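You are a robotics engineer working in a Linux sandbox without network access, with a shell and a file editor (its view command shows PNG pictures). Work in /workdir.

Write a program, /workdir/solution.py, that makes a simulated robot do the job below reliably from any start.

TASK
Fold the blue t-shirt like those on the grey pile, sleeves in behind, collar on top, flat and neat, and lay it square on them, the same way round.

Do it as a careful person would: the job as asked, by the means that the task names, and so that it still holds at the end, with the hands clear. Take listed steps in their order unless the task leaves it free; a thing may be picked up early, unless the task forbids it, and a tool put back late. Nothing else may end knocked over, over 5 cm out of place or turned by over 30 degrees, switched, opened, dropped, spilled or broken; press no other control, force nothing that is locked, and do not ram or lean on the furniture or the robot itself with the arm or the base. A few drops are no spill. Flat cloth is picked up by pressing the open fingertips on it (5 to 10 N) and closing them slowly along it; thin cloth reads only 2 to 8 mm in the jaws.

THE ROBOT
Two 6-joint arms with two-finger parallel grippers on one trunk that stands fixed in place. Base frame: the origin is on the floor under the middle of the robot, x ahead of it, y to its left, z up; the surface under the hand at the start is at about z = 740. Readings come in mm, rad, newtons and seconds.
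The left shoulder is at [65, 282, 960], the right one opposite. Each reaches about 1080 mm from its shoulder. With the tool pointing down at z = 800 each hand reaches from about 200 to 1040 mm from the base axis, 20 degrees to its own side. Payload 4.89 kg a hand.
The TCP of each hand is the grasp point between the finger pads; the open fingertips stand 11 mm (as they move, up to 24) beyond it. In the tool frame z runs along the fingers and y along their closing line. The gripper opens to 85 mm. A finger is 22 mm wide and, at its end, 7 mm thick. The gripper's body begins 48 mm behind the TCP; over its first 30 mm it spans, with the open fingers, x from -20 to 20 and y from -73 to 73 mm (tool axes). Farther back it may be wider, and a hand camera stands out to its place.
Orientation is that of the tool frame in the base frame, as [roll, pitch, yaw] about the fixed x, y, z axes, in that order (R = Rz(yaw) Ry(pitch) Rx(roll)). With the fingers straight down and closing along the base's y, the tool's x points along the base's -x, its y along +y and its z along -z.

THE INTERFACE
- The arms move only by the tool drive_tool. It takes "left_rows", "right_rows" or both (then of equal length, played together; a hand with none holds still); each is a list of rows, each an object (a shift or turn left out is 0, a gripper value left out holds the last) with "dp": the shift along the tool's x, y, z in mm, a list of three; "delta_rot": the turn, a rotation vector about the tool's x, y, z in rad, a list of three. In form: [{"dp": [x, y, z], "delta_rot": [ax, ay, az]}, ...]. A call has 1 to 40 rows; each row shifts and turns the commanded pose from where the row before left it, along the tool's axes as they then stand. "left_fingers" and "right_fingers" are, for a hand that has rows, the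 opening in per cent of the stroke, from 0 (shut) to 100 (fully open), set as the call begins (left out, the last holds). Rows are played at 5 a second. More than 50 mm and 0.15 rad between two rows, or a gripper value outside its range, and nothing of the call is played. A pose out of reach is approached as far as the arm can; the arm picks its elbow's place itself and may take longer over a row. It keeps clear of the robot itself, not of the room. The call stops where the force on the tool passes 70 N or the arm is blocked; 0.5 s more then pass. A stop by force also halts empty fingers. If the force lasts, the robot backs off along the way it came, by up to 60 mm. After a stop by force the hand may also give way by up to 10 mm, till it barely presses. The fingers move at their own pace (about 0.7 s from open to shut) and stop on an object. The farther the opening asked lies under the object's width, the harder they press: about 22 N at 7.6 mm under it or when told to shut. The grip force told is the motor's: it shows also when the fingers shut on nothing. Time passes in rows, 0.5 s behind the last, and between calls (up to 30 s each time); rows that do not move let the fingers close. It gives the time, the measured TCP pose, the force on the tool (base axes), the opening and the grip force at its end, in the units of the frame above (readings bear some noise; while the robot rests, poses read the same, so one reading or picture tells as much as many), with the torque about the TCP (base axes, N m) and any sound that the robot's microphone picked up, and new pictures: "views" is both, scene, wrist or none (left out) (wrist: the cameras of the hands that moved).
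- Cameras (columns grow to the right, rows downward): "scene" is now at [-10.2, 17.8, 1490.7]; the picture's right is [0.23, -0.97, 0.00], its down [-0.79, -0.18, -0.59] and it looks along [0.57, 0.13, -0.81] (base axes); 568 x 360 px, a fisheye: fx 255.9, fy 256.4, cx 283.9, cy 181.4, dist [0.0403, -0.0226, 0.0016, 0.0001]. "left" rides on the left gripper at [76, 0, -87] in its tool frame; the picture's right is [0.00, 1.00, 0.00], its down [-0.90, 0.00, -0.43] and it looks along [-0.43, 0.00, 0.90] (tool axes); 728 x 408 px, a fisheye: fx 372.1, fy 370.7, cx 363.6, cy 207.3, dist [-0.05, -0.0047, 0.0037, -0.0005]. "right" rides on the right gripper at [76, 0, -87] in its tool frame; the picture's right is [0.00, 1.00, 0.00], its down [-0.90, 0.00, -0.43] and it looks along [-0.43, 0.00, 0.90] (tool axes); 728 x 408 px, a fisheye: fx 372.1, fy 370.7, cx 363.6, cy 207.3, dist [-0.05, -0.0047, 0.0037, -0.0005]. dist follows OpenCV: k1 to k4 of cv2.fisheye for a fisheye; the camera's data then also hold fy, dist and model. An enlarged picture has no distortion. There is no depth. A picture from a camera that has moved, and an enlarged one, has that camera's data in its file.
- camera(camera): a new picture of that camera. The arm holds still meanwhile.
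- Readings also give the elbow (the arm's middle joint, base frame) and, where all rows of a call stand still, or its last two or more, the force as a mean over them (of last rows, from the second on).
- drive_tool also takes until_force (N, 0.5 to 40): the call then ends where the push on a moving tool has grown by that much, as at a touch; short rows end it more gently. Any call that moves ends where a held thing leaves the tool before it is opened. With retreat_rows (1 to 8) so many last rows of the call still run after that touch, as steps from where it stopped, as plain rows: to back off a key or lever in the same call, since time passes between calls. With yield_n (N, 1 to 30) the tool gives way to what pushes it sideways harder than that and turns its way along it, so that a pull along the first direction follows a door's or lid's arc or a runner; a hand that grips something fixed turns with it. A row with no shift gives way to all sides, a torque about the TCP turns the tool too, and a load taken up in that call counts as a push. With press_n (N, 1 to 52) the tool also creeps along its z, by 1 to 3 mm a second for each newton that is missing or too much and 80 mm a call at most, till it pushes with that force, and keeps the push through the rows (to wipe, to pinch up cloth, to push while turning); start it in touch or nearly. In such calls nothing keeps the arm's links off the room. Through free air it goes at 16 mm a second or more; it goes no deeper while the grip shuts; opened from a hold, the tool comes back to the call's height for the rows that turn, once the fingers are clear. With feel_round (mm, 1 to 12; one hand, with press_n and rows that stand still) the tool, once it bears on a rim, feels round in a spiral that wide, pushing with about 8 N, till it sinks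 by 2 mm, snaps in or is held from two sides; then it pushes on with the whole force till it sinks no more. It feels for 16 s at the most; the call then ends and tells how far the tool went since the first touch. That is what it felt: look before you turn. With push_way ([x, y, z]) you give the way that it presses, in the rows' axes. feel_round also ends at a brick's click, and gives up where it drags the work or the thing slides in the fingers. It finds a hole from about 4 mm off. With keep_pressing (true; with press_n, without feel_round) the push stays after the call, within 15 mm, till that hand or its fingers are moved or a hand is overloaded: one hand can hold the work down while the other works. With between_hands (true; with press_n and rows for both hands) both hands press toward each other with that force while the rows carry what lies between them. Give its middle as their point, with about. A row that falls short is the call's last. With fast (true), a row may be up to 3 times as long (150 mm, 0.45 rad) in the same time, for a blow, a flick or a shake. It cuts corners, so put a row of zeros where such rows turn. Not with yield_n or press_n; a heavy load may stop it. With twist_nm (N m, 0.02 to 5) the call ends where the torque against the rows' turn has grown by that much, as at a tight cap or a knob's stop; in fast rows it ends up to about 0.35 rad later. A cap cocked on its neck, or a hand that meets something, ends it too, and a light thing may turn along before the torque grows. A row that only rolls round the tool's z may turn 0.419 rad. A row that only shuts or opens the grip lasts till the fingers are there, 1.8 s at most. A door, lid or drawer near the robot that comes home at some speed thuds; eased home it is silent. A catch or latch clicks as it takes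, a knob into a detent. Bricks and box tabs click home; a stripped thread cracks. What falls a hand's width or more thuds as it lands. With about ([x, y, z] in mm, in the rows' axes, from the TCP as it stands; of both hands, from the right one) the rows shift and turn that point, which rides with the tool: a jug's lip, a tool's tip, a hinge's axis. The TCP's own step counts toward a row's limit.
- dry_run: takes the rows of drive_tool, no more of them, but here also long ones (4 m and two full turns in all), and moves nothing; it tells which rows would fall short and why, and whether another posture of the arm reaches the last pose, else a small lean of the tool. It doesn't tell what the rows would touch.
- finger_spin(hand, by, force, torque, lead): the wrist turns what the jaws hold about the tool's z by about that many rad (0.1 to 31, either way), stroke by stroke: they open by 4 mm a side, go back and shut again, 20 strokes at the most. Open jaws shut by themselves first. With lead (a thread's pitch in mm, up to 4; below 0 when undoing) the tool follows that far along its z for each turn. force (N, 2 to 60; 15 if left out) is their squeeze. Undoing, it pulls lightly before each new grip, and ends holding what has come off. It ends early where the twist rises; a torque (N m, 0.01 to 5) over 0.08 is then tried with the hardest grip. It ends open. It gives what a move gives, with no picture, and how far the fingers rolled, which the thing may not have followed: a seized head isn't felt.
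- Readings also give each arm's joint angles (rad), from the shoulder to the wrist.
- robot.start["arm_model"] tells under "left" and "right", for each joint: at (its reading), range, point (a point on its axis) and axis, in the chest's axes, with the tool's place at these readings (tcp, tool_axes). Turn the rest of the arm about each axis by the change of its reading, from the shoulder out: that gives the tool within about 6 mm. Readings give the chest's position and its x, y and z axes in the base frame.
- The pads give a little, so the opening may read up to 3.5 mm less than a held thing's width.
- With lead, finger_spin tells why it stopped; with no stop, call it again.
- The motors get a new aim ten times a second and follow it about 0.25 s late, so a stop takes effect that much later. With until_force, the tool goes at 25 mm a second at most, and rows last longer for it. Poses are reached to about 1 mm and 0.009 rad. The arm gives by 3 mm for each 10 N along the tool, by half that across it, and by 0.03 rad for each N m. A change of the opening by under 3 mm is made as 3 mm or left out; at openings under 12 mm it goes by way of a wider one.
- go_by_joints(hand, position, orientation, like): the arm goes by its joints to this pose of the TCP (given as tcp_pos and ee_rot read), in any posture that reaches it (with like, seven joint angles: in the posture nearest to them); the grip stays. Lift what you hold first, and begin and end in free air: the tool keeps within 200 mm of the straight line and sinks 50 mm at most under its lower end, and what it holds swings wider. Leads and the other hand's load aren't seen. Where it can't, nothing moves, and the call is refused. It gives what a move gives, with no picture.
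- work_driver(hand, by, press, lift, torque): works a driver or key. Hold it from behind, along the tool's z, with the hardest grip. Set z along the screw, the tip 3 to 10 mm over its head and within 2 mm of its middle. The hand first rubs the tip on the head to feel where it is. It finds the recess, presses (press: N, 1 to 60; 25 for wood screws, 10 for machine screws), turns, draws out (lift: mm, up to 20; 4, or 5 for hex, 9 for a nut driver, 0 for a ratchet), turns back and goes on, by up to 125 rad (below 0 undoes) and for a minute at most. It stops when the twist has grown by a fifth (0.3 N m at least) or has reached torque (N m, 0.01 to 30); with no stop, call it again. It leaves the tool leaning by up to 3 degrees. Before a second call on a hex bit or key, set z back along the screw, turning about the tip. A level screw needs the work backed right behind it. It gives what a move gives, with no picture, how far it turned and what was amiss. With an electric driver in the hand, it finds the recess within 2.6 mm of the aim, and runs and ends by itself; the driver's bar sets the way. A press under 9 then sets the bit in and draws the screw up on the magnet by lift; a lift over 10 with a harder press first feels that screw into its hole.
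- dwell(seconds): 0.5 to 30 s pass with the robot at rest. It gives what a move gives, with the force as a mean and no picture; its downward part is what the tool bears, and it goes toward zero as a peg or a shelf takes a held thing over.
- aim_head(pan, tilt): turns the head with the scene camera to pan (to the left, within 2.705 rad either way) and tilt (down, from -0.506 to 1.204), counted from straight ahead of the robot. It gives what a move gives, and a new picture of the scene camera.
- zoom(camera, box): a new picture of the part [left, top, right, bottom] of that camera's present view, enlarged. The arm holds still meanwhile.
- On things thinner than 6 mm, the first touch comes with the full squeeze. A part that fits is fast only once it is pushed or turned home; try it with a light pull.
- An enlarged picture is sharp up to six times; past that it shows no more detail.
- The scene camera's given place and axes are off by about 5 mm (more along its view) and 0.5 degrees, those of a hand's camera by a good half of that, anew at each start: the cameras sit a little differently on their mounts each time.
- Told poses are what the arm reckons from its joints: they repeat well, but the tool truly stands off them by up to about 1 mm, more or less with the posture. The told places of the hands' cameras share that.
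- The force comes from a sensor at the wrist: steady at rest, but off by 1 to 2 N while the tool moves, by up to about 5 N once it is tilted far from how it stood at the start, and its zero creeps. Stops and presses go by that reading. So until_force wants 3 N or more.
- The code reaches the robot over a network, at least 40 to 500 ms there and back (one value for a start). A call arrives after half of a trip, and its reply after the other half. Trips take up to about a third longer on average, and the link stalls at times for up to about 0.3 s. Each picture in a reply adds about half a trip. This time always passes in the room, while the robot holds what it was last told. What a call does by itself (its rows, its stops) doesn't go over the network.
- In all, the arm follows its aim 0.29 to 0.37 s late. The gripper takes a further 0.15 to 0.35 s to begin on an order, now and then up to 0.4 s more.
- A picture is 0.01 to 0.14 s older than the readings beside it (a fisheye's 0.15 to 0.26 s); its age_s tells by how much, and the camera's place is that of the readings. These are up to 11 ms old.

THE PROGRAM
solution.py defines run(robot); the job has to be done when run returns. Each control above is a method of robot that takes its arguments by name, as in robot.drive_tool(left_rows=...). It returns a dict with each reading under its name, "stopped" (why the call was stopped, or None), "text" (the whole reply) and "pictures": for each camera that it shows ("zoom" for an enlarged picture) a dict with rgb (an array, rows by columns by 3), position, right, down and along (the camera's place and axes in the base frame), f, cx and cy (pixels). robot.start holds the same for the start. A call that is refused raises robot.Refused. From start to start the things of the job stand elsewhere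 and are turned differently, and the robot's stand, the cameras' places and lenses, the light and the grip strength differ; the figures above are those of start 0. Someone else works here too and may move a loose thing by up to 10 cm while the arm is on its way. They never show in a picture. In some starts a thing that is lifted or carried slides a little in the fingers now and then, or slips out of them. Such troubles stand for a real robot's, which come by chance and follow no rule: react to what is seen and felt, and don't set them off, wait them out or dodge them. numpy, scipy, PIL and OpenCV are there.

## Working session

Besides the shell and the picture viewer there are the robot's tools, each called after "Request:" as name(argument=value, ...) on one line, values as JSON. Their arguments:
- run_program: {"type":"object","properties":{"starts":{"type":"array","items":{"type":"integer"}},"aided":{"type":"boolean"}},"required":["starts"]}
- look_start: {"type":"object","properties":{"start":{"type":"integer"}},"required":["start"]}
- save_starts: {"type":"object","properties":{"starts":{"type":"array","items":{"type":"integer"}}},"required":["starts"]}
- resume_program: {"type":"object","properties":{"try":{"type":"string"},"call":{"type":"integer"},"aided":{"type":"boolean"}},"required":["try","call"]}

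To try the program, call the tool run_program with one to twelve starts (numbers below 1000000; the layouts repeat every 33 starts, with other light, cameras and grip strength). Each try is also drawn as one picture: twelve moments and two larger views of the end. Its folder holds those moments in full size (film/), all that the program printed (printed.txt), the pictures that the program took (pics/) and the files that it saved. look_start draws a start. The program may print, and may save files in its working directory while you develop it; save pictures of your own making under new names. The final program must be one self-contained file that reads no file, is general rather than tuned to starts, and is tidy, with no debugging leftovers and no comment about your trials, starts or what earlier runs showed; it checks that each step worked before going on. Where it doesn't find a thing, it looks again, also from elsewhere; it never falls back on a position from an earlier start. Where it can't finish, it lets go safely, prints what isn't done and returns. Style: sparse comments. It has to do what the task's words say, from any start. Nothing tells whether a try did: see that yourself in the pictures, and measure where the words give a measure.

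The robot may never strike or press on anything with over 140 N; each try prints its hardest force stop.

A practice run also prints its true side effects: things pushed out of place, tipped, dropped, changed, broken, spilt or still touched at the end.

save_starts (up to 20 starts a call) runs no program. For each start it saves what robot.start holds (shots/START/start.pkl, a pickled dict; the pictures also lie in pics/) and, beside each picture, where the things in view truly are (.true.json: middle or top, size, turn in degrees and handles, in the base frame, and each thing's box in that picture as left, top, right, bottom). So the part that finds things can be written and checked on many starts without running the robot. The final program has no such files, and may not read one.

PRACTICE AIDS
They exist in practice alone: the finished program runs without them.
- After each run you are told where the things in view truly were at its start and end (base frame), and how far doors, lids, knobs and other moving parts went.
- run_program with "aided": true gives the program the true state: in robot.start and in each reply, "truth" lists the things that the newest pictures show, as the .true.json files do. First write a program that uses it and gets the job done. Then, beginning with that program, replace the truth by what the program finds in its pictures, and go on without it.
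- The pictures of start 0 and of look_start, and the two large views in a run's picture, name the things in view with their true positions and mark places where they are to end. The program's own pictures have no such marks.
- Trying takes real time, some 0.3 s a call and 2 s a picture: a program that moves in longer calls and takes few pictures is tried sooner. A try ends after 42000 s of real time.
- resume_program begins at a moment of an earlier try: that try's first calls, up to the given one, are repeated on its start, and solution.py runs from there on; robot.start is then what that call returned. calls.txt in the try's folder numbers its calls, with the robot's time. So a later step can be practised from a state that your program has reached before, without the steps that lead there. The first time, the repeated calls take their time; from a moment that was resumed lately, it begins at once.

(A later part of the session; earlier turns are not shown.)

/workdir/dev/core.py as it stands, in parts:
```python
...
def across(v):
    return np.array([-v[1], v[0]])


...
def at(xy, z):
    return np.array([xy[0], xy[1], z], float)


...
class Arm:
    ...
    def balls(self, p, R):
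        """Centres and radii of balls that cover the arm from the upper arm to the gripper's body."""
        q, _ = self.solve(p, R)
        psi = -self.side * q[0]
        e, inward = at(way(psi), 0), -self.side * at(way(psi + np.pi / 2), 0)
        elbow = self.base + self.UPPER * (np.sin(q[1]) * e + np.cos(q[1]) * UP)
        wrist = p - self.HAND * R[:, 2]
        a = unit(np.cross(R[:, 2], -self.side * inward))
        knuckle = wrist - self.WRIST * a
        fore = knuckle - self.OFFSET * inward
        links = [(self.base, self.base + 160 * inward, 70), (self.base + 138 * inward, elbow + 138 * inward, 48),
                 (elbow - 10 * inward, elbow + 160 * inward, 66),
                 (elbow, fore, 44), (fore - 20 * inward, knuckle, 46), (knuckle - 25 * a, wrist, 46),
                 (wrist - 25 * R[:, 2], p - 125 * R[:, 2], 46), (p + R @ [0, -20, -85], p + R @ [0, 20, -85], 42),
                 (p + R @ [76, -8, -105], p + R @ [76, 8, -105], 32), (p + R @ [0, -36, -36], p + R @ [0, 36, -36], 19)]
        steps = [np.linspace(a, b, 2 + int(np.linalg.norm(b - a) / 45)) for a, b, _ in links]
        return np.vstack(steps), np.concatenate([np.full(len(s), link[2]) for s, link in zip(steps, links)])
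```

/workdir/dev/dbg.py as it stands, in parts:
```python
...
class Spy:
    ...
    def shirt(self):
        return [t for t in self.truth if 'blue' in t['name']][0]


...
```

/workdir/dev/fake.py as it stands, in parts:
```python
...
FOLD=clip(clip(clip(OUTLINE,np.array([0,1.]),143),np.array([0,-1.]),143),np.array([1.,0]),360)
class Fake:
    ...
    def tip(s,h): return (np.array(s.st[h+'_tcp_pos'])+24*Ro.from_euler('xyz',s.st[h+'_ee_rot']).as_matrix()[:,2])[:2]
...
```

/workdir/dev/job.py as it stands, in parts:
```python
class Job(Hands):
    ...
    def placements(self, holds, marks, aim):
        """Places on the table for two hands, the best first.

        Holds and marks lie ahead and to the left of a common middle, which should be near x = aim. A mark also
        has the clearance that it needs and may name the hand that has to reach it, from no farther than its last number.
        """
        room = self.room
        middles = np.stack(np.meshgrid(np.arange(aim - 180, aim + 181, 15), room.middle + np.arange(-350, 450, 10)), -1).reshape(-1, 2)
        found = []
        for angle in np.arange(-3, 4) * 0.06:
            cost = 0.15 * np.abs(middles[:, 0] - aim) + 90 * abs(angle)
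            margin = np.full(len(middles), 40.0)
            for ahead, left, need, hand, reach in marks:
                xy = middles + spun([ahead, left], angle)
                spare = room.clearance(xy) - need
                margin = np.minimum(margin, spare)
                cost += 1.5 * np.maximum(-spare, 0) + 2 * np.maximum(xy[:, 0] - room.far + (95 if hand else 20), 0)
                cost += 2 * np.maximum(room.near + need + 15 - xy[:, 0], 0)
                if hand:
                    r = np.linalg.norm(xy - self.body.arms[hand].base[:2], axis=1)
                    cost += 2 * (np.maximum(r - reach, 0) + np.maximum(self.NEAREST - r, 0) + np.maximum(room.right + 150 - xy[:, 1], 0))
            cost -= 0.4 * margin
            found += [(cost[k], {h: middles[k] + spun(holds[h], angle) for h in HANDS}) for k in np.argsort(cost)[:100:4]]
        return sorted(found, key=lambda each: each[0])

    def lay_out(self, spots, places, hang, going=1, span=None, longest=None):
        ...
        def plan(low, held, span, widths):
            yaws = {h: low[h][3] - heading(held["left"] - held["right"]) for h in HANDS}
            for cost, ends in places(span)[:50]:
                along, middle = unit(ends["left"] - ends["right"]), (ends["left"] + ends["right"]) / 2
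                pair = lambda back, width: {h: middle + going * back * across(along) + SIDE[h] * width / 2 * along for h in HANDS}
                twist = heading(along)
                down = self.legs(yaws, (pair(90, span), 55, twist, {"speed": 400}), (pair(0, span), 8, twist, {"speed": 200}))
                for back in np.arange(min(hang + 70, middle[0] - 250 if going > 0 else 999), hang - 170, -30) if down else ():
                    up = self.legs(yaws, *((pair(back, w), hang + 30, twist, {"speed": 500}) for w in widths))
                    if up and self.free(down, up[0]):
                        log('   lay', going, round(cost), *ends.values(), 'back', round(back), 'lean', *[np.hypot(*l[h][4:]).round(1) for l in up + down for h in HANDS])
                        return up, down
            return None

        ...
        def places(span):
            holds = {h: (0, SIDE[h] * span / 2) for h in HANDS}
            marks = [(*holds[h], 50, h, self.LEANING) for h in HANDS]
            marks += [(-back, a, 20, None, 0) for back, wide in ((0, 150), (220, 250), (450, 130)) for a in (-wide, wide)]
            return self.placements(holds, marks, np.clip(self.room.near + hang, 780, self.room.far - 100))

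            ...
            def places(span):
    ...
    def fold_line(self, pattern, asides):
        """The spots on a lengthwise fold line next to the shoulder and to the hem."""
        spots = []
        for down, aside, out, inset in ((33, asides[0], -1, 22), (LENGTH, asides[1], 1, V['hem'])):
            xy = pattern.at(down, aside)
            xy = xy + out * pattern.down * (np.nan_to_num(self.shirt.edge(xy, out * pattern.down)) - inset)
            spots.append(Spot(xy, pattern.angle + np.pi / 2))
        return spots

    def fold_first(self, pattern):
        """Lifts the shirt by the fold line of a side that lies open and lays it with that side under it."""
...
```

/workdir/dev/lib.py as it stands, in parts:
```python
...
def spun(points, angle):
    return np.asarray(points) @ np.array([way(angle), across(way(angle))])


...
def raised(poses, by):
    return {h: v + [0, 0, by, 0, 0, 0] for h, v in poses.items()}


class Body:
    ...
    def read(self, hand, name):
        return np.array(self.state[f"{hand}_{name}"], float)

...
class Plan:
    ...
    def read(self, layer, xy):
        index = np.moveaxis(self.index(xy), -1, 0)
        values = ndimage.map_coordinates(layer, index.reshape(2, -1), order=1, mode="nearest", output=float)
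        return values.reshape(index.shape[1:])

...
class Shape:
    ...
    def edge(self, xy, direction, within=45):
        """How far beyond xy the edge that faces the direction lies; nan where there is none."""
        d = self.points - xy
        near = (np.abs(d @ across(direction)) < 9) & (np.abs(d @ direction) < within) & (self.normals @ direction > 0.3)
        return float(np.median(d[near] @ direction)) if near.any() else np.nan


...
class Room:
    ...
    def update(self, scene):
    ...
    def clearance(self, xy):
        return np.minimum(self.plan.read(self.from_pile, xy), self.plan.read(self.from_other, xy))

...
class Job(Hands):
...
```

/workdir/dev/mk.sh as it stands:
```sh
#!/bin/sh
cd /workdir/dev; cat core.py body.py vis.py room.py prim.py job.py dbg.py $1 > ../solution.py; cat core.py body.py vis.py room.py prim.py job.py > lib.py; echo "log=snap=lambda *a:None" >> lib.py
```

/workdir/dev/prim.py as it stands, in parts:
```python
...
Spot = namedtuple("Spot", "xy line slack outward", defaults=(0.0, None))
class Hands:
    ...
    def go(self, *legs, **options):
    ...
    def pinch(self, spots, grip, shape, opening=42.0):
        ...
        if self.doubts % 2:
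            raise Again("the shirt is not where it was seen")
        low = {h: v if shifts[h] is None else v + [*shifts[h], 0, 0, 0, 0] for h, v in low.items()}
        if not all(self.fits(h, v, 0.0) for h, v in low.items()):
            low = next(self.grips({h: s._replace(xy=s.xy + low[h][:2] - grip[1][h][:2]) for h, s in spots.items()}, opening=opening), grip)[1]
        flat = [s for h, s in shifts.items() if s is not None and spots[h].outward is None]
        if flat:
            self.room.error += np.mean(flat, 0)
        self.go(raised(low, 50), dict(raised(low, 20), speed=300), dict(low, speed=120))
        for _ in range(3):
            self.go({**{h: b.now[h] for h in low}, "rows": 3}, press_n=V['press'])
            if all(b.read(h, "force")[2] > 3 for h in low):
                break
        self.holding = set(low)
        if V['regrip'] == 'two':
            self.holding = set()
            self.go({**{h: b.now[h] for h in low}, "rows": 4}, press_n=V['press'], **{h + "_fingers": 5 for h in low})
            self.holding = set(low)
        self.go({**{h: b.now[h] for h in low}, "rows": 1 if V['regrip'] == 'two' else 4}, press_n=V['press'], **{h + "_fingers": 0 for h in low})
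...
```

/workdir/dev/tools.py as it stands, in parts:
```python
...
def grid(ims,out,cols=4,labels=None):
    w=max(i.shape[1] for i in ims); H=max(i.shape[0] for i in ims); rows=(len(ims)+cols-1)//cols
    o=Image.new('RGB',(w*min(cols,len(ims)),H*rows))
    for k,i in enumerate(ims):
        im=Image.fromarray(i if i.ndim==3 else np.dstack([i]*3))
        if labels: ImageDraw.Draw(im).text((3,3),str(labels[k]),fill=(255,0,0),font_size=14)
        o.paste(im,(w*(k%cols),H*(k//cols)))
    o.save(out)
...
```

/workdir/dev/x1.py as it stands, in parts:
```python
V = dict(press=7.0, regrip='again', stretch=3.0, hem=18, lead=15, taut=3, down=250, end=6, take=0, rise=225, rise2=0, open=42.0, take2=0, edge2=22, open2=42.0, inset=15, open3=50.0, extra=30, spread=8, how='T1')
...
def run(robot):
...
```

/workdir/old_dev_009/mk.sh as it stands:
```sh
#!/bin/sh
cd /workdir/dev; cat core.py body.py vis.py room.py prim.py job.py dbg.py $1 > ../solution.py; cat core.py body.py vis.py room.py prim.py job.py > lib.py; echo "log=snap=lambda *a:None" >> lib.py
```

```bash
cd /workdir/dev && cat fake.py why.py seq.py lg.sh grip.py col.py tools.py; ls /workdir /workdir/runs | head -80
```

```text
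"""Kinematic stand-in with drawn pictures: catches coding errors and unreachable plans. usage: fake.py starts..."""
import sys,copy,os,io,contextlib,traceback,time; sys.path.insert(0,'/workdir'); sys.path.insert(0,'/workdir/dev')
os.makedirs('/tmp/fake',exist_ok=True); os.chdir('/tmp/fake'); open('log.txt','w')
import solution as S
from solution import way,across,unit,heading,spun,at,HANDS,OUTLINE
from tools import *
from scipy.spatial.transform import Rotation as Ro
TC={1:-450,31:-300,5:-100,24:100,25:150,30:150,2:50,3:100}
PILES={5:(862,-547,-91),31:(750,-650,-80)}
def clip(poly,n,c):
    out=[]
    for a,b in zip(poly,np.roll(poly,-1,0)):
        da,db=a@n-c,b@n-c
        if da<=0: out.append(a)
        if da*db<0: out.append(a+(b-a)*da/(da-db))
    return np.array(out)
FOLD=clip(clip(clip(OUTLINE,np.array([0,1.]),143),np.array([0,-1.]),143),np.array([1.,0]),360)
class Fake:
    class Refused(Exception): pass
    def __init__(s,n):
        s.n=n; s.start=start(n); th=json.load(open(f'/workdir/shots/{n}/pics/000_scene.true.json'))['things']
        for f in glob.glob(f'/workdir/shots/{n}/pics/*.true.json'): th+=json.load(open(f))['things']
        p=[t for t in th if 'folded' in t['name'] and t['centre'][2]>760]; s.pile=(*p[0]['centre'][:2],p[0]['yaw']) if p else PILES[n]
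        t=th[0]; c=np.array(t['centre'][:2]); s.poly=np.array([t['own_corners'][0][:2],c+[-60,-20],c+[-60,-110],c+[90,-100],c+[140,20],c+[30,120],c+[-60,110]]); s.z=742
        s.st=copy.copy(s.start); s.arms={h:S.Arm(h,s.start) for h in HANDS}; s.st['text']=''; s.pan=s.start['head pan, tilt'][0]; s.stage='heap'; s.grip={}; s.front=False
        s.xe=XE[n]; s.tc=TC.get(n,0); s.path=''; s.top=0; s.truth(); s.start['truth']=s.st['truth']; s.bad=0; s.notes=[]
    def truth(s): s.st['truth']=[dict(name='blue',own_corners=[[0,0,0],[1,0,0]],neck=[0,1 if s.front else -1,0],lies_open=0,top_z=0)]
    def draw(s,pos,right,down,along,f,w,h):
        pic=dict(position=np.array(pos,float),right=right,down=down,along=along,f=f,cx=w/2,cy=h/2,rgb=np.zeros((h,w,3),np.uint8)); im=pic['rgb']; im[:]=(150,147,138)
        def fill(poly,z,col):
            P=np.c_[poly,np.full(len(poly),z)]-pos; P=clip(P,-along,-30)
            if len(P)>2: cv2.fillPoly(im,[np.round(16*np.c_[w/2+f*(P@right)/(P@along),h/2+f*(P@down)/(P@along)]).astype(np.int32)],col,cv2.LINE_AA,4)
        box=lambda a,b,c,d: np.array([[a,c],[b,c],[b,d],[a,d]],float)
        fill(box(s.xe-12,s.xe+700,s.tc-800,s.tc+800),740,(190,150,105)); fill(box(s.xe+14,s.xe+680,s.tc-780,s.tc+780),740,(200,195,165))
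        fill(box(s.xe+265,s.xe+605,s.tc+503,s.tc+775),810,(200,198,190))
        for z in (745,755,765,775): fill(spun(FOLD-[174,0],np.radians(s.pile[2]-90))+s.pile[:2],z,(100,102,104))
        fill(s.poly,s.z,(65,88,115)); return pic
    def scene(s,aim=None,f=150.,w=568,h=360):
        pos=np.array([-10,18,1490.]); a=at(way(s.pan)*np.cos(.87),-np.sin(.87)) if aim is None else aim; r=unit(np.cross(a,[0,0,1.])); return s.draw(pos,r,np.cross(a,r),a,f,w,h)
    def reply(s,pics):
        s.truth(); return dict(s.st,pictures=pics)
    def tip(s,h): return (np.array(s.st[h+'_tcp_pos'])+24*Ro.from_euler('xyz',s.st[h+'_ee_rot']).as_matrix()[:,2])[:2]
    def put(s,m,w,body=None):
        (m0,m1),(w0,w1)=np.array(m,float),np.array(w)
        for k in ((1,-1) if body is not None else (s.k,)):
            a=heading(w1-w0)-heading((m1-m0)*[1,k]); T=lambda p,k=k,a=a:spun((np.asarray(p,float)-(m0+m1)/2)*[1,k],a)+(w0+w1)/2
            if body is None or (T(s.shape.mean(0))-w0)@across(w1-w0)*((body-w0)@across(w1-w0))>0: break
        s.T=T; s.I=lambda p:spun(np.asarray(p,float)-(w0+w1)/2,-a)*[1,k]+(m0+m1)/2; s.k=k; s.front=k>0; s.poly=s.T(s.shape)
    def cut(s,shape,m,keep):
        n=across(unit(m[1]-m[0])); n=-n*np.sign((keep-m[0])@n); return clip(shape,n,n@m[0]+3)
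    def release(s):
        T={h:s.tip(h) for h in s.grip}; hs=list(T); W=[T[h] for h in hs]
        if len(T)==1 and s.stage in('packet','strip') and s.top<1400:
            s.poly=spun(FOLD-[340,0],np.radians(s.pile[2]-90))+W[0]; s.z=791; s.stage='placed'
        elif len(T)==1:
            if s.stage!='heap': s.notes.append('relined')
            a=W[0]; d=unit(s.high-a); s.poly=np.array([a-15*d,a+300*d+80*across(d),a+690*d+50*across(d),a+680*d-70*across(d),a+350*d-90*across(d)]); s.stage='line'
        elif s.stage=='line':
            m=np.array([[690,-245.],[159,370.]])[::1 if s.n%2 else -1]*[1,1 if s.n%4<2 else -1]; s.shape=s.cut(OUTLINE,m,np.zeros(2)); s.put(m,W,s.high); s.stage='flat'
        else:
            m=np.array([s.I(s.grip[h]) for h in hs])
            if s.top>1200: s.shape=s.cut(OUTLINE,m,np.array([345.,0])); s.put(m,W,s.high); s.stage='flat'
            else:
                s.shape=s.cut(s.shape,m,np.array([100.,0])); s.put(m,W); s.stage='packet' if abs(m[0,0]-m[1,0])<100 else 'strip'; s.z=752 if s.stage=='packet' else 745
        s.path+=s.stage[0]; s.grip={}; s.top=0
    def drive_tool(s,**kw):
        s.st=copy.copy(s.st); s.st['stopped']=None
        assert not (kw.get('fast') and 'press_n' in kw)
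        if any(kw.get(h+'_fingers',0)>6 for h in s.grip): s.release()
        n=len(kw.get('left_rows') or kw.get('right_rows')); assert n<=40
        for i in range(n):
            B={}
            for h in HANDS:
                p=np.array(s.st[h+'_tcp_pos']); R=Ro.from_euler('xyz',s.st[h+'_ee_rot']).as_matrix()
                if kw.get(h+'_rows'):
                    r=kw[h+'_rows'][i]; k=3 if kw.get('fast') else 1
                    assert np.linalg.norm(r['dp'])<=50*k and np.linalg.norm(r['delta_rot'])<=.15*k,r
                    p=p+R@r['dp']; R=R@Ro.from_rotvec(r['delta_rot']).as_matrix()
                    if not s.arms[h].reaches(p,R,-3): s.notes.append(f'{s.stage}: unreachable {h} {p.round()} {s.arms[h].solve(p,R)[0].round(2)} {s.arms[h].solve(p,R)[1]:.0f}')
                    s.st[h+'_tcp_pos']=p.round(1).tolist(); s.st[h+'_ee_rot']=Ro.from_matrix(R).as_euler('xyz').tolist()
                    if h in s.grip and p[2]>s.top-5: s.high=s.tip(h); s.top=max(s.top,p[2])
                B[h]=s.arms[h].balls(p,R)
                if (B[h][0][:,0]+B[h][1]).max()>s.xe+695: s.notes.append(f'{s.stage}: WALL {h}')
            (a,ra),(b,rb)=B.values(); g=(np.linalg.norm(a[:,None]-b[None],axis=2)-ra[:,None]-rb).min()
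            if g<0: s.notes.append(f'{s.stage}: ARMS {g:.0f}')
            if 'until_force' in kw and np.linalg.norm(s.tip('left')-s.tip('right'))>(765 if s.stage=='line' else 590): s.st['stopped']='force'; break
        for h in HANDS:
            if h+'_fingers' in kw and kw.get(h+'_rows'):
                s.st[h+'_gripper_width']=max(4,kw[h+'_fingers']*.85)
                if kw[h+'_fingers']==0 and h not in s.grip: s.grip[h]=s.tip(h)
        for h in HANDS: s.st[h+'_force']=[0,0,7. if 'press_n' in kw else 0]
        s.st['clock']=round(s.st['clock']+.9+.2*n,1); pics={}
        if kw.get('views') in('scene','both'): pics['scene']=s.scene()
        if kw.get('views') in('wrist','both'):
            for h in HANDS:
                R=Ro.from_euler('xyz',s.st[h+'_ee_rot']).as_matrix(); pics[h]=s.draw(np.array(s.st[h+'_tcp_pos'])+R@[76,0,-87],R@[0,1,0],R@unit([-.9,0,-.43]),R@unit([-.43,0,.9]),330.,728,408)
        return s.reply(pics)
    def aim_head(s,pan,tilt): s.pan=pan; return s.reply({'scene':s.scene()})
    def camera(s,camera): return s.reply({'scene':s.scene()})
    def zoom(s,camera,box):
        p=s.scene(); ray=lambda u,v: unit(p['along']+p['right']*(u-284)/150+p['down']*(v-180)/150); C=[ray(box[i],box[j]) for i in(0,2) for j in(1,3)]; a=unit(sum(C))
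        return s.reply({'zoom':s.scene(a,284/np.tan(max(np.arccos(c@a) for c in C)),568,568)})
if __name__=='__main__':
    V0=dict(getattr(S,'V',{}))
    for n in sys.argv[1:] or range(33):
        if V0: S.V.update(V0)
        F=Fake(int(n)); S.Job.shows_front=lambda self,p:F.front; o=io.StringIO(); t=time.time()
        if hasattr(S,'log'): S.log('START',n)
        try:
            with contextlib.redirect_stdout(o): S.run(F)
        except Exception: print(traceback.format_exc()[-200:])
        print(n,F.xe,F.path,o.getvalue().strip()[:150],'clock',F.st['clock'],f'cpu {time.time()-t:.0f}',len(F.notes),F.notes[:1] or '')
import sys; A=sys.argv[1:]; sys.argv=['x']; sys.path.insert(0,'/workdir/dev')
from fake import *
import collections
C=collections.Counter(); of=S.Hands.fits; oa=S.Hands.apart; osn=S.snap
def fits(self,hand,v,spare=12.):
    r=of(self,hand,v,spare)
    if not r:
        c,rad=self.body.balls(hand,v); q,st=self.body.arms[hand].solve(v[:3],S.frame(v)); rg=self.body.arms[hand].range
        why='stretch' if st<=spare else f'joint{np.flatnonzero((q<=rg[:,0])|(q>=rg[:,1]))}' if not self.body.reaches(hand,v,spare) else 'wall' if not self.room.off_walls(c,rad,18.) else 'table' if (c[:,2]-rad).min()<742 else 'things'
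        C[(hand,why,int(v[0]//100*100),int(v[1]//100*100),int(v[2]//100*100))]+=1
    return r
def apart(self,p,by=12.):
    r=oa(self,p,by)
    if not r: C[('gap',*[int(x//100*100) for v in p.values() for x in v[:3]])]+=1
    return r
S.Hands.fits=fits; S.Hands.apart=apart
def snap(job,name,*a):
    if name=='look' and F.path.count('l')<2: C.clear()
    osn(job,name,*a)
S.snap=snap
V0=dict(S.V)
for n in A:
    C.clear(); F=Fake(int(n)); S.V.update(V0); S.V['spread']=min(S.V['spread'],6); S.Job.shows_front=lambda self,p:F.front
    try: S.run(F)
    except Exception as e: print(repr(e))
    print('==',n,F.path,*[f'{v}{k}' for k,v in C.most_common(7)])
"""seq.py run starts... [-s scale] : rows of the snapshots"""
import sys; from tools import *
A=sys.argv[1:]; sc=0.4; first=1
if '-s' in A: i=A.index('-s'); sc=float(A[i+1]); del A[i:i+2]
if '-f' in A: i=A.index('-f'); first=int(A[i+1]); del A[i:i+2]
run=A[0]; rows=[]
for s in A[1:]:
    fs=sorted(glob.glob(f'/workdir/runs/{run}_start{s}/v[0-9][0-9].png')); fs=fs[first-1:] if first>0 else fs[first:]
    ims=[Image.open(f) for f in fs]; ims=[i.resize((int(i.width*sc),int(i.height*sc)),Image.LANCZOS) for i in ims]
    r=Image.new('RGB',(sum(i.width+3 for i in ims),max(i.height for i in ims))); x=0
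    for i,f in zip(ims,fs): r.paste(i,(x,0)); ImageDraw.Draw(r).text((x+2,1),f'{s}:{f[-6:-4]}',fill=(255,0,0),font_size=12); x+=i.width+3
    rows.append(r)
o=Image.new('RGB',(max(r.width for r in rows),sum(r.height+2 for r in rows))); y=0
for r in rows: o.paste(r,(0,y)); y+=r.height+2
o.save('/workdir/pics/a.png'); print(o.size)
#!/bin/sh
r=$1; shift
for s in "$@"; do echo == $s; grep -v '^#\|^    left\|^    right\|^    T\|^    !\|^V \|^SNAP.*fit' /workdir/runs/${r}_start$s/log.txt | sed 's/array//g; s/  */ /g' | cut -c1-150; done
import re,sys
for s in sys.argv[2:]:
    L=open(f'/workdir/runs/{sys.argv[1]}_start{s}/log.txt').read().split('\n#')
    out=[]
    for k,b in enumerate(L):
        W=re.findall(r'(left|right) \[(.*?)\] F \[(.*?)\] w ([\d.]+) g ([\d.]+)',b)
        if "fingers': 0" in b.split('\n')[0]: out.append('\n  #'+b.split()[0]+' P')
        if W and all(float(w[3])<15 for w in W): out.append(','.join(f"{w[0][0]}{w[3]}/{float(w[4]):.0f}" for w in W)+('s' if 'until' in b else ''))
        for m in re.findall(r'AGAIN (.*)',b): out.append('<'+m[:24]+'>')
        for m in re.findall(r'span (\d+)',b): out.append('['+m+']')
    print('==',s,' '.join(out))
import sys; from tools import *; from lib import *
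def getv(run,s,k):
    d=pickle.load(open(f'/workdir/runs/{run}_start{s}/v{k:02d}.pkl','rb')); z=d['zoom']
    pl=Plan(z,(XE[s%33]-5,-900),(XE[s%33]+720,900),743,2.0); return d,pl.blue()
if __name__=='__main__':
    ims=[];labs=[]
    for s,k in [(0,3),(0,4),(0,7),(0,8),(4,3),(4,5),(4,6),(9,4),(10,3),(10,4),(10,5),(19,3),(19,4),(19,5),(13,8),(12,6)]:
        d,sh=getv('009',s,k); p=Pattern(sh)
        D,A=np.meshgrid(np.arange(-20,150,1.),np.arange(-130,130,1.),indexing='ij'); P=np.dstack([p.at(D,A),np.full(D.shape,743.)])
        u,v,_=project(d['zoom'],P); im=cv2.remap(d['zoom']['rgb'],u,v,cv2.INTER_CUBIC); g=im.astype(float); m=np.median(g[100:,:,:])
        ims.append(np.clip(g/m*130,0,255).astype(np.uint8)); labs.append(f'{s}:{k} {p.share():.2f}')
    grid(ims,'/workdir/pics/a.png',4,labs)
import json,pickle,glob,os,re,numpy as np,cv2
from PIL import Image,ImageDraw
np.set_printoptions(precision=2,suppress=True,linewidth=200)
def load(f):
    d=json.load(open(f.replace('.png','.json'))); d['rgb']=np.array(Image.open(f).convert('RGB')); return d
def start(s): return pickle.load(open(f'/workdir/shots/{s}/start.pkl','rb'))
def show(rgb): return np.ascontiguousarray(rgb[::-1,::-1])
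def grid(ims,out,cols=4,labels=None):
    w=max(i.shape[1] for i in ims); H=max(i.shape[0] for i in ims); rows=(len(ims)+cols-1)//cols
    o=Image.new('RGB',(w*min(cols,len(ims)),H*rows))
    for k,i in enumerate(ims):
        im=Image.fromarray(i if i.ndim==3 else np.dstack([i]*3))
        if labels: ImageDraw.Draw(im).text((3,3),str(labels[k]),fill=(255,0,0),font_size=14)
        o.paste(im,(w*(k%cols),H*(k//cols)))
    o.save(out)
XE={s:k for k,v in {200:(0,7,24,32),250:(1,2,6,10,17,20,25),300:(8,11,12,14,18,19,23,26),350:(28,),400:(4,9,16,22,27,29),450:(13,15,21),500:(3,31),550:(5,30)}.items() for s in v}
def calls(run,s,kind='*'):
    return [(int(os.path.basename(f)[1:4]),pickle.load(open(f,'rb'))) for f in sorted(glob.glob(f'/workdir/runs/{run}_start{s}/c[0-9][0-9][0-9]_{kind}.pkl'))]
/workdir:
dev
old_dev_009
pics
runs
shots
solution.py
start0

/workdir/runs:
002_start1
004_start0
005_start0
005_start12
005_start19
005_start8
006_start0
006_start10
006_start11
006_start12
006_start14
006_start17
006_start18
006_start19
006_start20
006_start6
006_start7
006_start8
007_start0
007_start1
007_start10
007_start2
007_start3
007_start4
007_start5
007_start6
007_start7
007_start8
007_start9
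008_start30
008_start5
009_start0
009_start10
009_start12
009_start13
009_start14
009_start16
009_start19
009_start2
009_start4
009_start6
009_start8
009_start9
```

```bash
cd /workdir/dev && sh mk.sh x1.py && timeout 500 python3 why.py 9 22 23 26 29 5 30 1 2>&1 | cut -c1-600
```

```text
Again('the fold is out of reach')
== 9 lfff 94('left', 'things', 800, 400, 700) 26('right', 'stretch', 800, 400, 700) 18('left', 'things', 700, 400, 700) 12('left', 'table', 700, 400, 700) 12('left', 'stretch', 800, 400, 700) 8('left', 'stretch', 700, -200, 700) 5('right', 'things', 700, -200, 700)
Again('the fold is out of reach')
== 22 lfff 8('left', 'stretch', 700, -200, 700) 5('right', 'things', 700, -200, 700)
Again('the fold is out of reach')
== 23 lfff 120('gap', 400, -200, 700, 500, 400, 700) 58('left', 'things', 500, 400, 700) 12('right', 'stretch', 500, 400, 700) 8('left', 'things', 500, 500, 700) 8('right', 'stretch', 500, 500, 700) 1('right', 'things', 400, -200, 700)
Again('the fold is out of reach')
== 26 lfff 64('left', 'things', 600, 400, 700) 26('right', 'stretch', 600, 400, 700) 5('right', 'things', 600, -200, 700) 5('left', 'stretch', 600, -200, 700)
Again('the fold is out of reach')
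== 29 lfff 48('left', 'things', 700, 400, 700) 26('right', 'stretch', 800, 400, 700) 14('left', 'things', 800, 400, 700) 10('left', 'stretch', 700, -200, 700)
Hopeless('the shirt could not be spread flat')
== 5 llllll 5325('right', 'stretch', 1000, -500, 700) 2894('left', 'stretch', 1000, 300, 700) 2280('right', 'things', 1000, -500, 700) 2160('right', 'table', 1000, -500, 700) 1605('right', 'stretch', 1100, -500, 700) 1073('left', 'things', 900, 300, 700) 1024('left', 'things', 1000, 300, 700)
Hopeless('the shirt could not be spread flat')
== 30 llllll 3930('right', 'wall', 900, -500, 800) 2175('right', 'stretch', 1000, -300, 700) 1845('right', 'stretch', 900, -500, 800) 1695('right', 'stretch', 1000, -200, 700) 1035('left', 'stretch', 1000, 500, 700) 855('right', 'things', 1000, -300, 700) 825('right', 'wall', 900, -600, 800)
AttributeError("'NoneType' object has no attribute 'centre'")
== 1 lfffs
```

```bash
cd /workdir/dev && cat > fview.py <<'E'
import sys; A=sys.argv[1:]; sys.argv=['x']; sys.path.insert(0,'/workdir/dev')
from fake import *
V0=dict(S.V); ims=[]
oi=Fake.release
def rel(s):
    G=[s.tip(h) for h in s.grip]; oi(s); s.hist.append((s.poly.copy(),G,s.stage))
Fake.release=rel
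for n in A:
    F=Fake(int(n)); F.hist=[]; S.V.update(V0); S.V['spread']=6; S.Job.shows_front=lambda self,p:F.front
    try: S.run(F)
    except Exception as e: print(repr(e))
    im=np.full((300,560,3),255,np.uint8); T=lambda p:np.round(np.c_[280-(np.atleast_2d(p)[:,1]-F.tc)/3,270-(np.atleast_2d(p)[:,0]-F.xe)/3]).astype(np.int32)
    box=lambda a,b,c,d: np.array([[a,c],[b,c],[b,d],[a,d]],float)
    cv2.polylines(im,[T(box(F.xe,F.xe+700,F.tc-800,F.tc+800)),T(box(F.xe+270,F.xe+600,F.tc+510,F.tc+770)),T(spun(FOLD-[174,0],np.radians(F.pile[2]-90))+F.pile[:2])],True,(0,0,0))
    for k,(p,G,st) in enumerate(F.hist[-3:]):
        c=[(0,170,0),(0,0,255),(255,0,0)][k]; cv2.polylines(im,[T(p)],True,c)
        for g in G: cv2.circle(im,tuple(T(g)[0].tolist()),3,c,-1)
    ims.append(im)
grid(ims,'/workdir/pics/a.png',3,A)
E
rm -f ../pics/a.png; timeout 550 python3 fview.py 9 22 23 26 29 32 11 1 31
```

```text
Again('the fold is out of reach')
Again('the fold is out of reach')
Again('the fold is out of reach')
Again('the fold is out of reach')
Again('the fold is out of reach')
done
done
AttributeError("'NoneType' object has no attribute 'centre'")
done
```

View /workdir/pics/a.png

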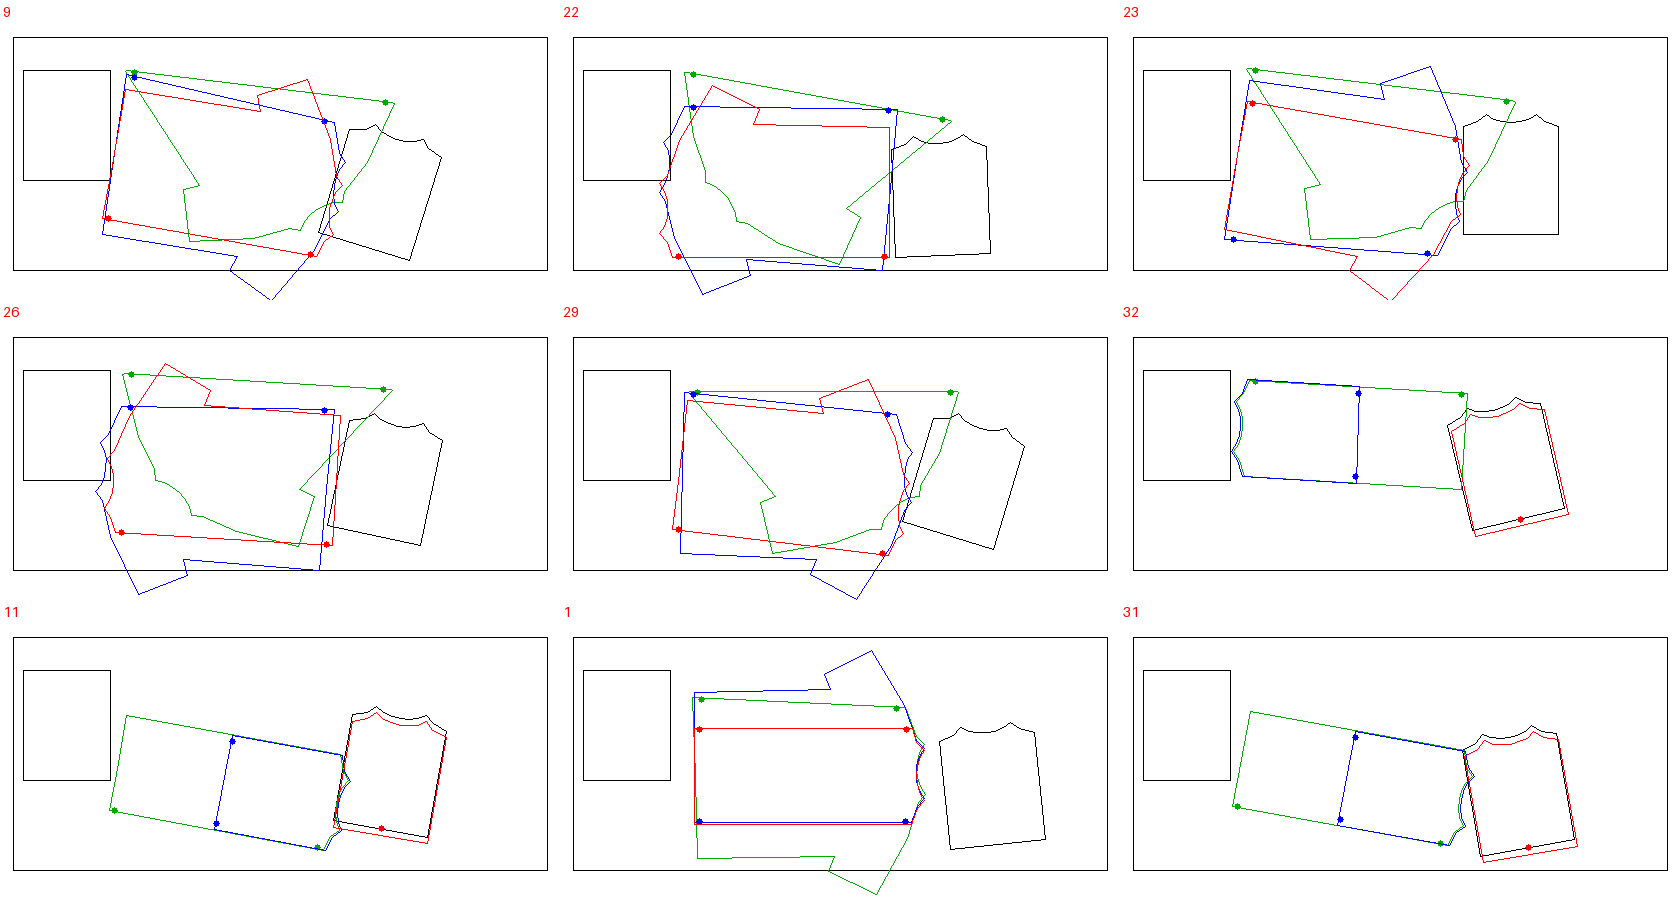

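```bash
cd /workdir/dev && python3 - <<'E'
import re
def sub(f,a,b):
    s=open(f).read(); assert s.count(a)==1,(f,a,s.count(a)); open(f,'w').write(s.replace(a,b))
sub('core.py','(p + R @ [0, -20, -85], p + R @ [0, 20, -85], 42),','(p + R @ [0, -15, -105], p + R @ [0, 15, -105], 42),\n                 (p + R @ [0, -52, -66], p + R @ [0, 52, -66], 22),')
sub('job.py','for k in np.argsort(cost)[:100:4]]','for k in np.argsort(cost)[2 * np.arange(16)**2]]')
sub('job.py','in places(span)[:50]:','in places(span):')
sub('job.py','''                    cost += 2 * (np.maximum(r - reach, 0) +''','''                    cost += 0.4 * np.maximum(r - reach + 70, 0)
                    cost += 2 * (np.maximum(r - reach, 0) +''')
sub('job.py','''            xy = pattern.at(down, aside)
            xy = xy + out * pattern.down * (np.nan_to_num(self.shirt.edge(xy, out * pattern.down)) - inset)
            spots.append(Spot(xy, pattern.angle + np.pi / 2))
''','''            xy = pattern.at(down, aside)
            insets = np.arange(inset, 110, 8)
            line = xy + np.outer(np.nan_to_num(self.shirt.edge(xy, out * pattern.down)) - insets, out * pattern.down)
            room = np.minimum(*(self.room.clearance(line + s * across(pattern.down)) for s in (-36, 36)))
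            spots.append(Spot(line[np.argmax(room > 26)], pattern.angle + np.pi / 2))
''')
sub('prim.py','''        self.go(raised(low, 50), dict(raised(low, 20), speed=300), dict(low, speed=120))
        for _ in range(3):
            self.go({**{h: b.now[h] for h in low}, "rows": 3}, press_n=V['press'])''','''        self.go(raised(low, 50), dict(raised(low, 20), speed=300), dict(low, speed=120))
        for _ in range(3):
            self.go({**{h: b.now[h] for h in low}, "rows": 3}, press_n=V['press'])''')
E
sh mk.sh x1.py; (timeout 560 python3 fake.py 9 22 23 26 29 5 30 1 0 4 6 8 2>&1 | cut -c1-200)
```

```text
9 400 lfffspp done clock 137.9 cpu 3 0 
22 400 lfffspp done clock 140.8 cpu 3 0 
23 300 lfffspp done clock 136.9 cpu 3 0 
26 300 lfffspp done clock 141.2 cpu 4 0 
29 400 lfffspp done clock 138.5 cpu 3 0 
5 550 lffffs Again('the shirt is not where it was seen') clock 118.1 cpu 4 0 
30 550 lfffffff Hopeless('the shirt could not be spread flat') clock 156.0 cpu 5 0 
e "/workdir/solution.py", line 1194, in run
    log('PILE', pile.centre, pile.collar, 'STRIP at call', robot.n)
                ^^^^^^^^^^^
AttributeError: 'NoneType' object has no attribute 'centre'

1 250 lfffs  clock 92.4 cpu 2 0 
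0 200 lfffspp done clock 140.0 cpu 3 0 
4 400 lfffspp done clock 137.9 cpu 3 0 
6 250 lfffspp done clock 146.1 cpu 3 0 
8 300 lfffsp done clock 122.4 cpu 2 0 
```

Request:
run_program(starts=[0,4,6,8,9,10,19,12,13,14,16,2], aided=true)

```text
start 0: the program ran to its end; ended at 187 s after 90 calls; force stops 0; side effects: none; picture: runs/010_start0/film.png
truly, at the start (base frame, mm): blue work t-shirt middle [500.0, 47.0, 779.0], its own corners (two of the hem, then the upper outer ends) [[369.0, 63.0, 742.0], [451.0, 56.0, 742.0], [502.0, -23.0, 741.0], [397.0, 149.0, 741.0]], the middle of its top edge [621.0, 62.0, 742.0], 14% lying open; folded work t-shirt middle [472.0, -472.0, 769.0], turned -101.0 degrees; folded work t-shirt middle [488.0, -469.0, 749.0], turned -104.0 degrees
truly, at the end (base frame, mm): blue work t-shirt middle [579.0, 128.0, 745.0], its own corners (two of the hem, then the upper outer ends) [[456.0, -249.0, 742.0], [778.0, -227.0, 742.0], [855.0, 317.0, 741.0], [591.0, 303.0, 741.0]], the middle of its top edge [516.0, 432.0, 742.0], 76% lying open
Hopeless('the shirt could not be spread flat')

start 4: the program ran to its end; ended at 179 s after 86 calls; force stops 0; side effects: none; picture: runs/010_start4/film.png
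truly, at the start (base frame, mm): blue work t-shirt middle [672.0, 48.0, 779.0], its own corners (two of the hem, then the upper outer ends) [[545.0, 87.0, 742.0], [625.0, 65.0, 742.0], [662.0, -21.0, 741.0], [588.0, 166.0, 741.0]], the middle of its top edge [794.0, 43.0, 742.0], 14% lying open; folded work t-shirt middle [663.0, -364.0, 769.0], turned -91.0 degrees; folded work t-shirt middle [680.0, -362.0, 749.0], turned -94.0 degrees
truly, at the end (base frame, mm): blue work t-shirt middle [659.0, 130.0, 745.0], its own corners (two of the hem, then the upper outer ends) [[831.0, 506.0, 750.0], [580.0, 486.0, 742.0], [677.0, -64.0, 741.0], [963.0, -30.0, 742.0]], the middle of its top edge [623.0, -178.0, 742.0], 76% lying open
Hopeless('the shirt could not be spread flat')

start 6: the program ran to its end; ended at 252 s after 118 calls; force stops 0; side effects: none; picture: runs/010_start6/film.png
truly, at the start (base frame, mm): blue work t-shirt middle [529.0, 138.0, 779.0], its own corners (two of the hem, then the upper outer ends) [[434.0, 231.0, 742.0], [495.0, 175.0, 742.0], [487.0, 82.0, 741.0], [509.0, 282.0, 741.0]], the middle of its top edge [633.0, 77.0, 742.0], 14% lying open; folded work t-shirt middle [510.0, -376.0, 769.0], turned -85.0 degrees; folded work t-shirt middle [525.0, -366.0, 749.0], turned -88.0 degrees
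truly, at the end (base frame, mm): blue work t-shirt middle [506.0, -366.0, 800.0], its own corners (two of the hem, then the upper outer ends) [[639.0, -300.0, 781.0], [584.0, -411.0, 781.0], [686.0, -479.0, 801.0], [666.0, -247.0, 786.0]], the middle of its top edge [638.0, -387.0, 790.0], 24% lying open; folded work t-shirt middle [510.0, -376.0, 769.0], turned -85.0 degrees; folded work t-shirt middle [525.0, -366.0, 749.0], turned -88.0 degrees
done

start 8: the program ran to its end; ended at 201 s after 92 calls; force stops 0; side effects: none; picture: runs/010_start8/film.png
truly, at the start (base frame, mm): blue work t-shirt middle [549.0, 87.0, 779.0], its own corners (two of the hem, then the upper outer ends) [[421.0, 123.0, 742.0], [501.0, 103.0, 742.0], [540.0, 18.0, 741.0], [461.0, 203.0, 741.0]], the middle of its top edge [670.0, 85.0, 742.0], 14% lying open; folded work t-shirt middle [515.0, -427.0, 769.0], turned -89.0 degrees; folded work t-shirt middle [532.0, -423.0, 749.0], turned -92.0 degrees
truly, at the end (base frame, mm): blue work t-shirt middle [543.0, -412.0, 801.0], its own corners (two of the hem, then the upper outer ends) [[645.0, -358.0, 781.0], [646.0, -449.0, 782.0], [686.0, -440.0, 782.0], [700.0, -273.0, 752.0]], the middle of its top edge [667.0, -447.0, 785.0], 22% lying open; folded work t-shirt middle [515.0, -427.0, 769.0], turned -89.0 degrees; folded work t-shirt middle [532.0, -423.0, 749.0], turned -92.0 degrees
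done

start 9: the program ran to its end; ended at 216 s after 91 calls; force stops 0; side effects: none; picture: runs/010_start9/film.png
truly, at the start (base frame, mm): blue work t-shirt middle [654.0, -30.0, 779.0], its own corners (two of the hem, then the upper outer ends) [[547.0, 48.0, 742.0], [615.0, 1.0, 742.0], [622.0, -92.0, 741.0], [613.0, 109.0, 741.0]], the middle of its top edge [767.0, -75.0, 742.0], 14% lying open; folded work t-shirt middle [649.0, -305.0, 769.0], turned -107.0 degrees; folded work t-shirt middle [663.0, -297.0, 749.0], turned -109.0 degrees
truly, at the end (base frame, mm): blue work t-shirt middle [756.0, 166.0, 745.0], its own corners (two of the hem, then the upper outer ends) [[517.0, -169.0, 782.0], [971.0, -210.0, 752.0], [865.0, 327.0, 741.0], [440.0, 374.0, 745.0]], the middle of its top edge [806.0, 461.0, 742.0], 87% lying open
Hopeless('the shirt could not be spread flat')

start 10: the program ran to its end; ended at 238 s after 94 calls; force stops 0; side effects: none; picture: runs/010_start10/film.png
truly, at the start (base frame, mm): blue work t-shirt middle [544.0, -75.0, 779.0], its own corners (two of the hem, then the upper outer ends) [[429.0, -8.0, 742.0], [502.0, -47.0, 742.0], [518.0, -140.0, 741.0], [489.0, 60.0, 741.0]], the middle of its top edge [661.0, -108.0, 742.0], 14% lying open; folded work t-shirt middle [478.0, -469.0, 769.0], turned -92.0 degrees; folded work t-shirt middle [494.0, -468.0, 749.0], turned -94.0 degrees
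truly, at the end (base frame, mm): blue work t-shirt middle [534.0, -451.0, 802.0], its own corners (two of the hem, then the upper outer ends) [[628.0, -468.0, 790.0], [538.0, -406.0, 784.0], [639.0, -584.0, 786.0], [654.0, -322.0, 746.0]], the middle of its top edge [691.0, -520.0, 797.0], 24% lying open; folded work t-shirt middle [478.0, -469.0, 769.0], turned -92.0 degrees; folded work t-shirt middle [494.0, -468.0, 749.0], turned -94.0 degrees
done

start 19: the program ran to its end; ended at 249 s after 111 calls; force stops 0; side effects: none; picture: runs/010_start19/film.png
truly, at the start (base frame, mm): blue work t-shirt middle [562.0, 45.0, 779.0], its own corners (two of the hem, then the upper outer ends) [[430.0, 52.0, 742.0], [512.0, 50.0, 742.0], [569.0, -24.0, 741.0], [451.0, 139.0, 741.0]], the middle of its top edge [681.0, 69.0, 742.0], 14% lying open; folded work t-shirt middle [605.0, -388.0, 769.0], turned -87.0 degrees; folded work t-shirt middle [621.0, -380.0, 749.0], turned -89.0 degrees
truly, at the end (base frame, mm): blue work t-shirt middle [626.0, -372.0, 802.0], its own corners (two of the hem, then the upper outer ends) [[769.0, -346.0, 781.0], [774.0, -400.0, 780.0], [754.0, -360.0, 794.0], [717.0, -271.0, 780.0]], the middle of its top edge [751.0, -334.0, 804.0], 19% lying open; folded work t-shirt middle [605.0, -388.0, 769.0], turned -87.0 degrees; folded work t-shirt middle [621.0, -380.0, 749.0], turned -89.0 degrees
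done

start 12: the program ran to its end; ended at 185 s after 86 calls; force stops 0; side effects: none; picture: runs/010_start12/film.png
truly, at the start (base frame, mm): blue work t-shirt middle [569.0, 58.0, 779.0], its own corners (two of the hem, then the upper outer ends) [[443.0, 98.0, 742.0], [522.0, 76.0, 742.0], [558.0, -11.0, 741.0], [486.0, 178.0, 741.0]], the middle of its top edge [690.0, 52.0, 742.0], 14% lying open; folded work t-shirt middle [556.0, -387.0, 769.0], turned -102.0 degrees; folded work t-shirt middle [571.0, -384.0, 749.0], turned -104.0 degrees
truly, at the end (base frame, mm): blue work t-shirt middle [580.0, 123.0, 744.0], its own corners (two of the hem, then the upper outer ends) [[758.0, 497.0, 748.0], [484.0, 478.0, 742.0], [602.0, -66.0, 741.0], [889.0, -42.0, 745.0]], the middle of its top edge [545.0, -183.0, 742.0], 77% lying open
Hopeless('the shirt could not be spread flat')

start 13: the program ran to its end; ended at 204 s after 97 calls; force stops 0; side effects: none; picture: runs/010_start13/film.png
truly, at the start (base frame, mm): blue work t-shirt middle [672.0, -4.0, 779.0], its own corners (two of the hem, then the upper outer ends) [[561.0, 69.0, 742.0], [632.0, 26.0, 742.0], [643.0, -67.0, 741.0], [624.0, 133.0, 741.0]], the middle of its top edge [787.0, -42.0, 742.0], 14% lying open; folded work t-shirt middle [746.0, -445.0, 769.0], turned -88.0 degrees
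truly, at the end (base frame, mm): blue work t-shirt middle [755.0, -453.0, 802.0], its own corners (two of the hem, then the upper outer ends) [[834.0, -403.0, 788.0], [855.0, -490.0, 790.0], [919.0, -545.0, 787.0], [917.0, -398.0, 788.0]], the middle of its top edge [883.0, -439.0, 783.0], 22% lying open; folded work t-shirt middle [746.0, -445.0, 769.0], turned -88.0 degrees; folded work t-shirt middle [763.0, -439.0, 749.0], turned -91.0 degrees
done

start 14: the program ran to its end; ended at 202 s after 84 calls; force stops 0; side effects: none; picture: runs/010_start14/film.png
truly, at the start (base frame, mm): blue work t-shirt middle [488.0, 159.0, 779.0], its own corners (two of the hem, then the upper outer ends) [[370.0, 219.0, 742.0], [445.0, 184.0, 742.0], [467.0, 93.0, 741.0], [426.0, 290.0, 741.0]], the middle of its top edge [607.0, 133.0, 742.0], 14% lying open; folded work t-shirt middle [569.0, -362.0, 769.0], turned -84.0 degrees; folded work t-shirt middle [584.0, -351.0, 749.0], turned -87.0 degrees
truly, at the end (base frame, mm): blue work t-shirt middle [688.0, 104.0, 745.0], its own corners (two of the hem, then the upper outer ends) [[285.0, -56.0, 741.0], [414.0, 388.0, 742.0], [873.0, 390.0, 765.0], [763.0, -151.0, 741.0]], the middle of its top edge [873.0, 32.0, 760.0], 82% lying open
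Hopeless('the shirt could not be spread flat')

start 16: the program ran to its end; ended at 165 s after 75 calls; force stops 0; side effects: none; picture: runs/010_start16/film.png
truly, at the start (base frame, mm): blue work t-shirt middle [661.0, 53.0, 779.0], its own corners (two of the hem, then the upper outer ends) [[529.0, 56.0, 742.0], [611.0, 57.0, 742.0], [670.0, -16.0, 741.0], [548.0, 144.0, 741.0]], the middle of its top edge [780.0, 80.0, 742.0], 14% lying open; folded work t-shirt middle [659.0, -391.0, 769.0], turned -69.0 degrees; folded work t-shirt middle [669.0, -386.0, 749.0], turned -72.0 degrees
truly, at the end (base frame, mm): blue work t-shirt middle [817.0, 113.0, 747.0], its own corners (two of the hem, then the upper outer ends) [[682.0, -237.0, 765.0], [876.0, -249.0, 742.0], [728.0, 285.0, 742.0], [572.0, 302.0, 741.0]], the middle of its top edge [931.0, 392.0, 749.0], 60% lying open
Hopeless('the shirt could not be spread flat')

start 2: the program ran to its end; ended at 194 s after 96 calls; force stops 0; side effects: none; picture: runs/010_start2/film.png
truly, at the start (base frame, mm): blue work t-shirt middle [486.0, 25.0, 779.0], its own corners (two of the hem, then the upper outer ends) [[378.0, 102.0, 742.0], [447.0, 56.0, 742.0], [454.0, -37.0, 741.0], [444.0, 164.0, 741.0]], the middle of its top edge [599.0, -20.0, 742.0], 14% lying open; folded work t-shirt middle [570.0, -281.0, 769.0], turned -93.0 degrees; folded work t-shirt middle [587.0, -282.0, 749.0], turned -96.0 degrees; white washing tub middle [685.0, 690.0, 775.0], turned -4.0 degrees
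truly, at the end (base frame, mm): blue work t-shirt middle [504.0, 234.0, 746.0], its own corners (two of the hem, then the upper outer ends) [[303.0, -119.0, 742.0], [573.0, -129.0, 742.0], [529.0, 413.0, 741.0], [274.0, 420.0, 741.0]], the middle of its top edge [554.0, 530.0, 750.0], 72% lying open
Hopeless('the shirt could not be spread flat')
```

```bash
cd /workdir/dev && rm -f ../pics/a.png; python3 seq.py 010 0 4 6 8 9 10 -s 0.36; cp ../pics/a.png ../pics/b.png; python3 seq.py 010 19 12 13 14 16 2 -s 0.36
```

```text
(1461, 749)
(1407, 747)
```

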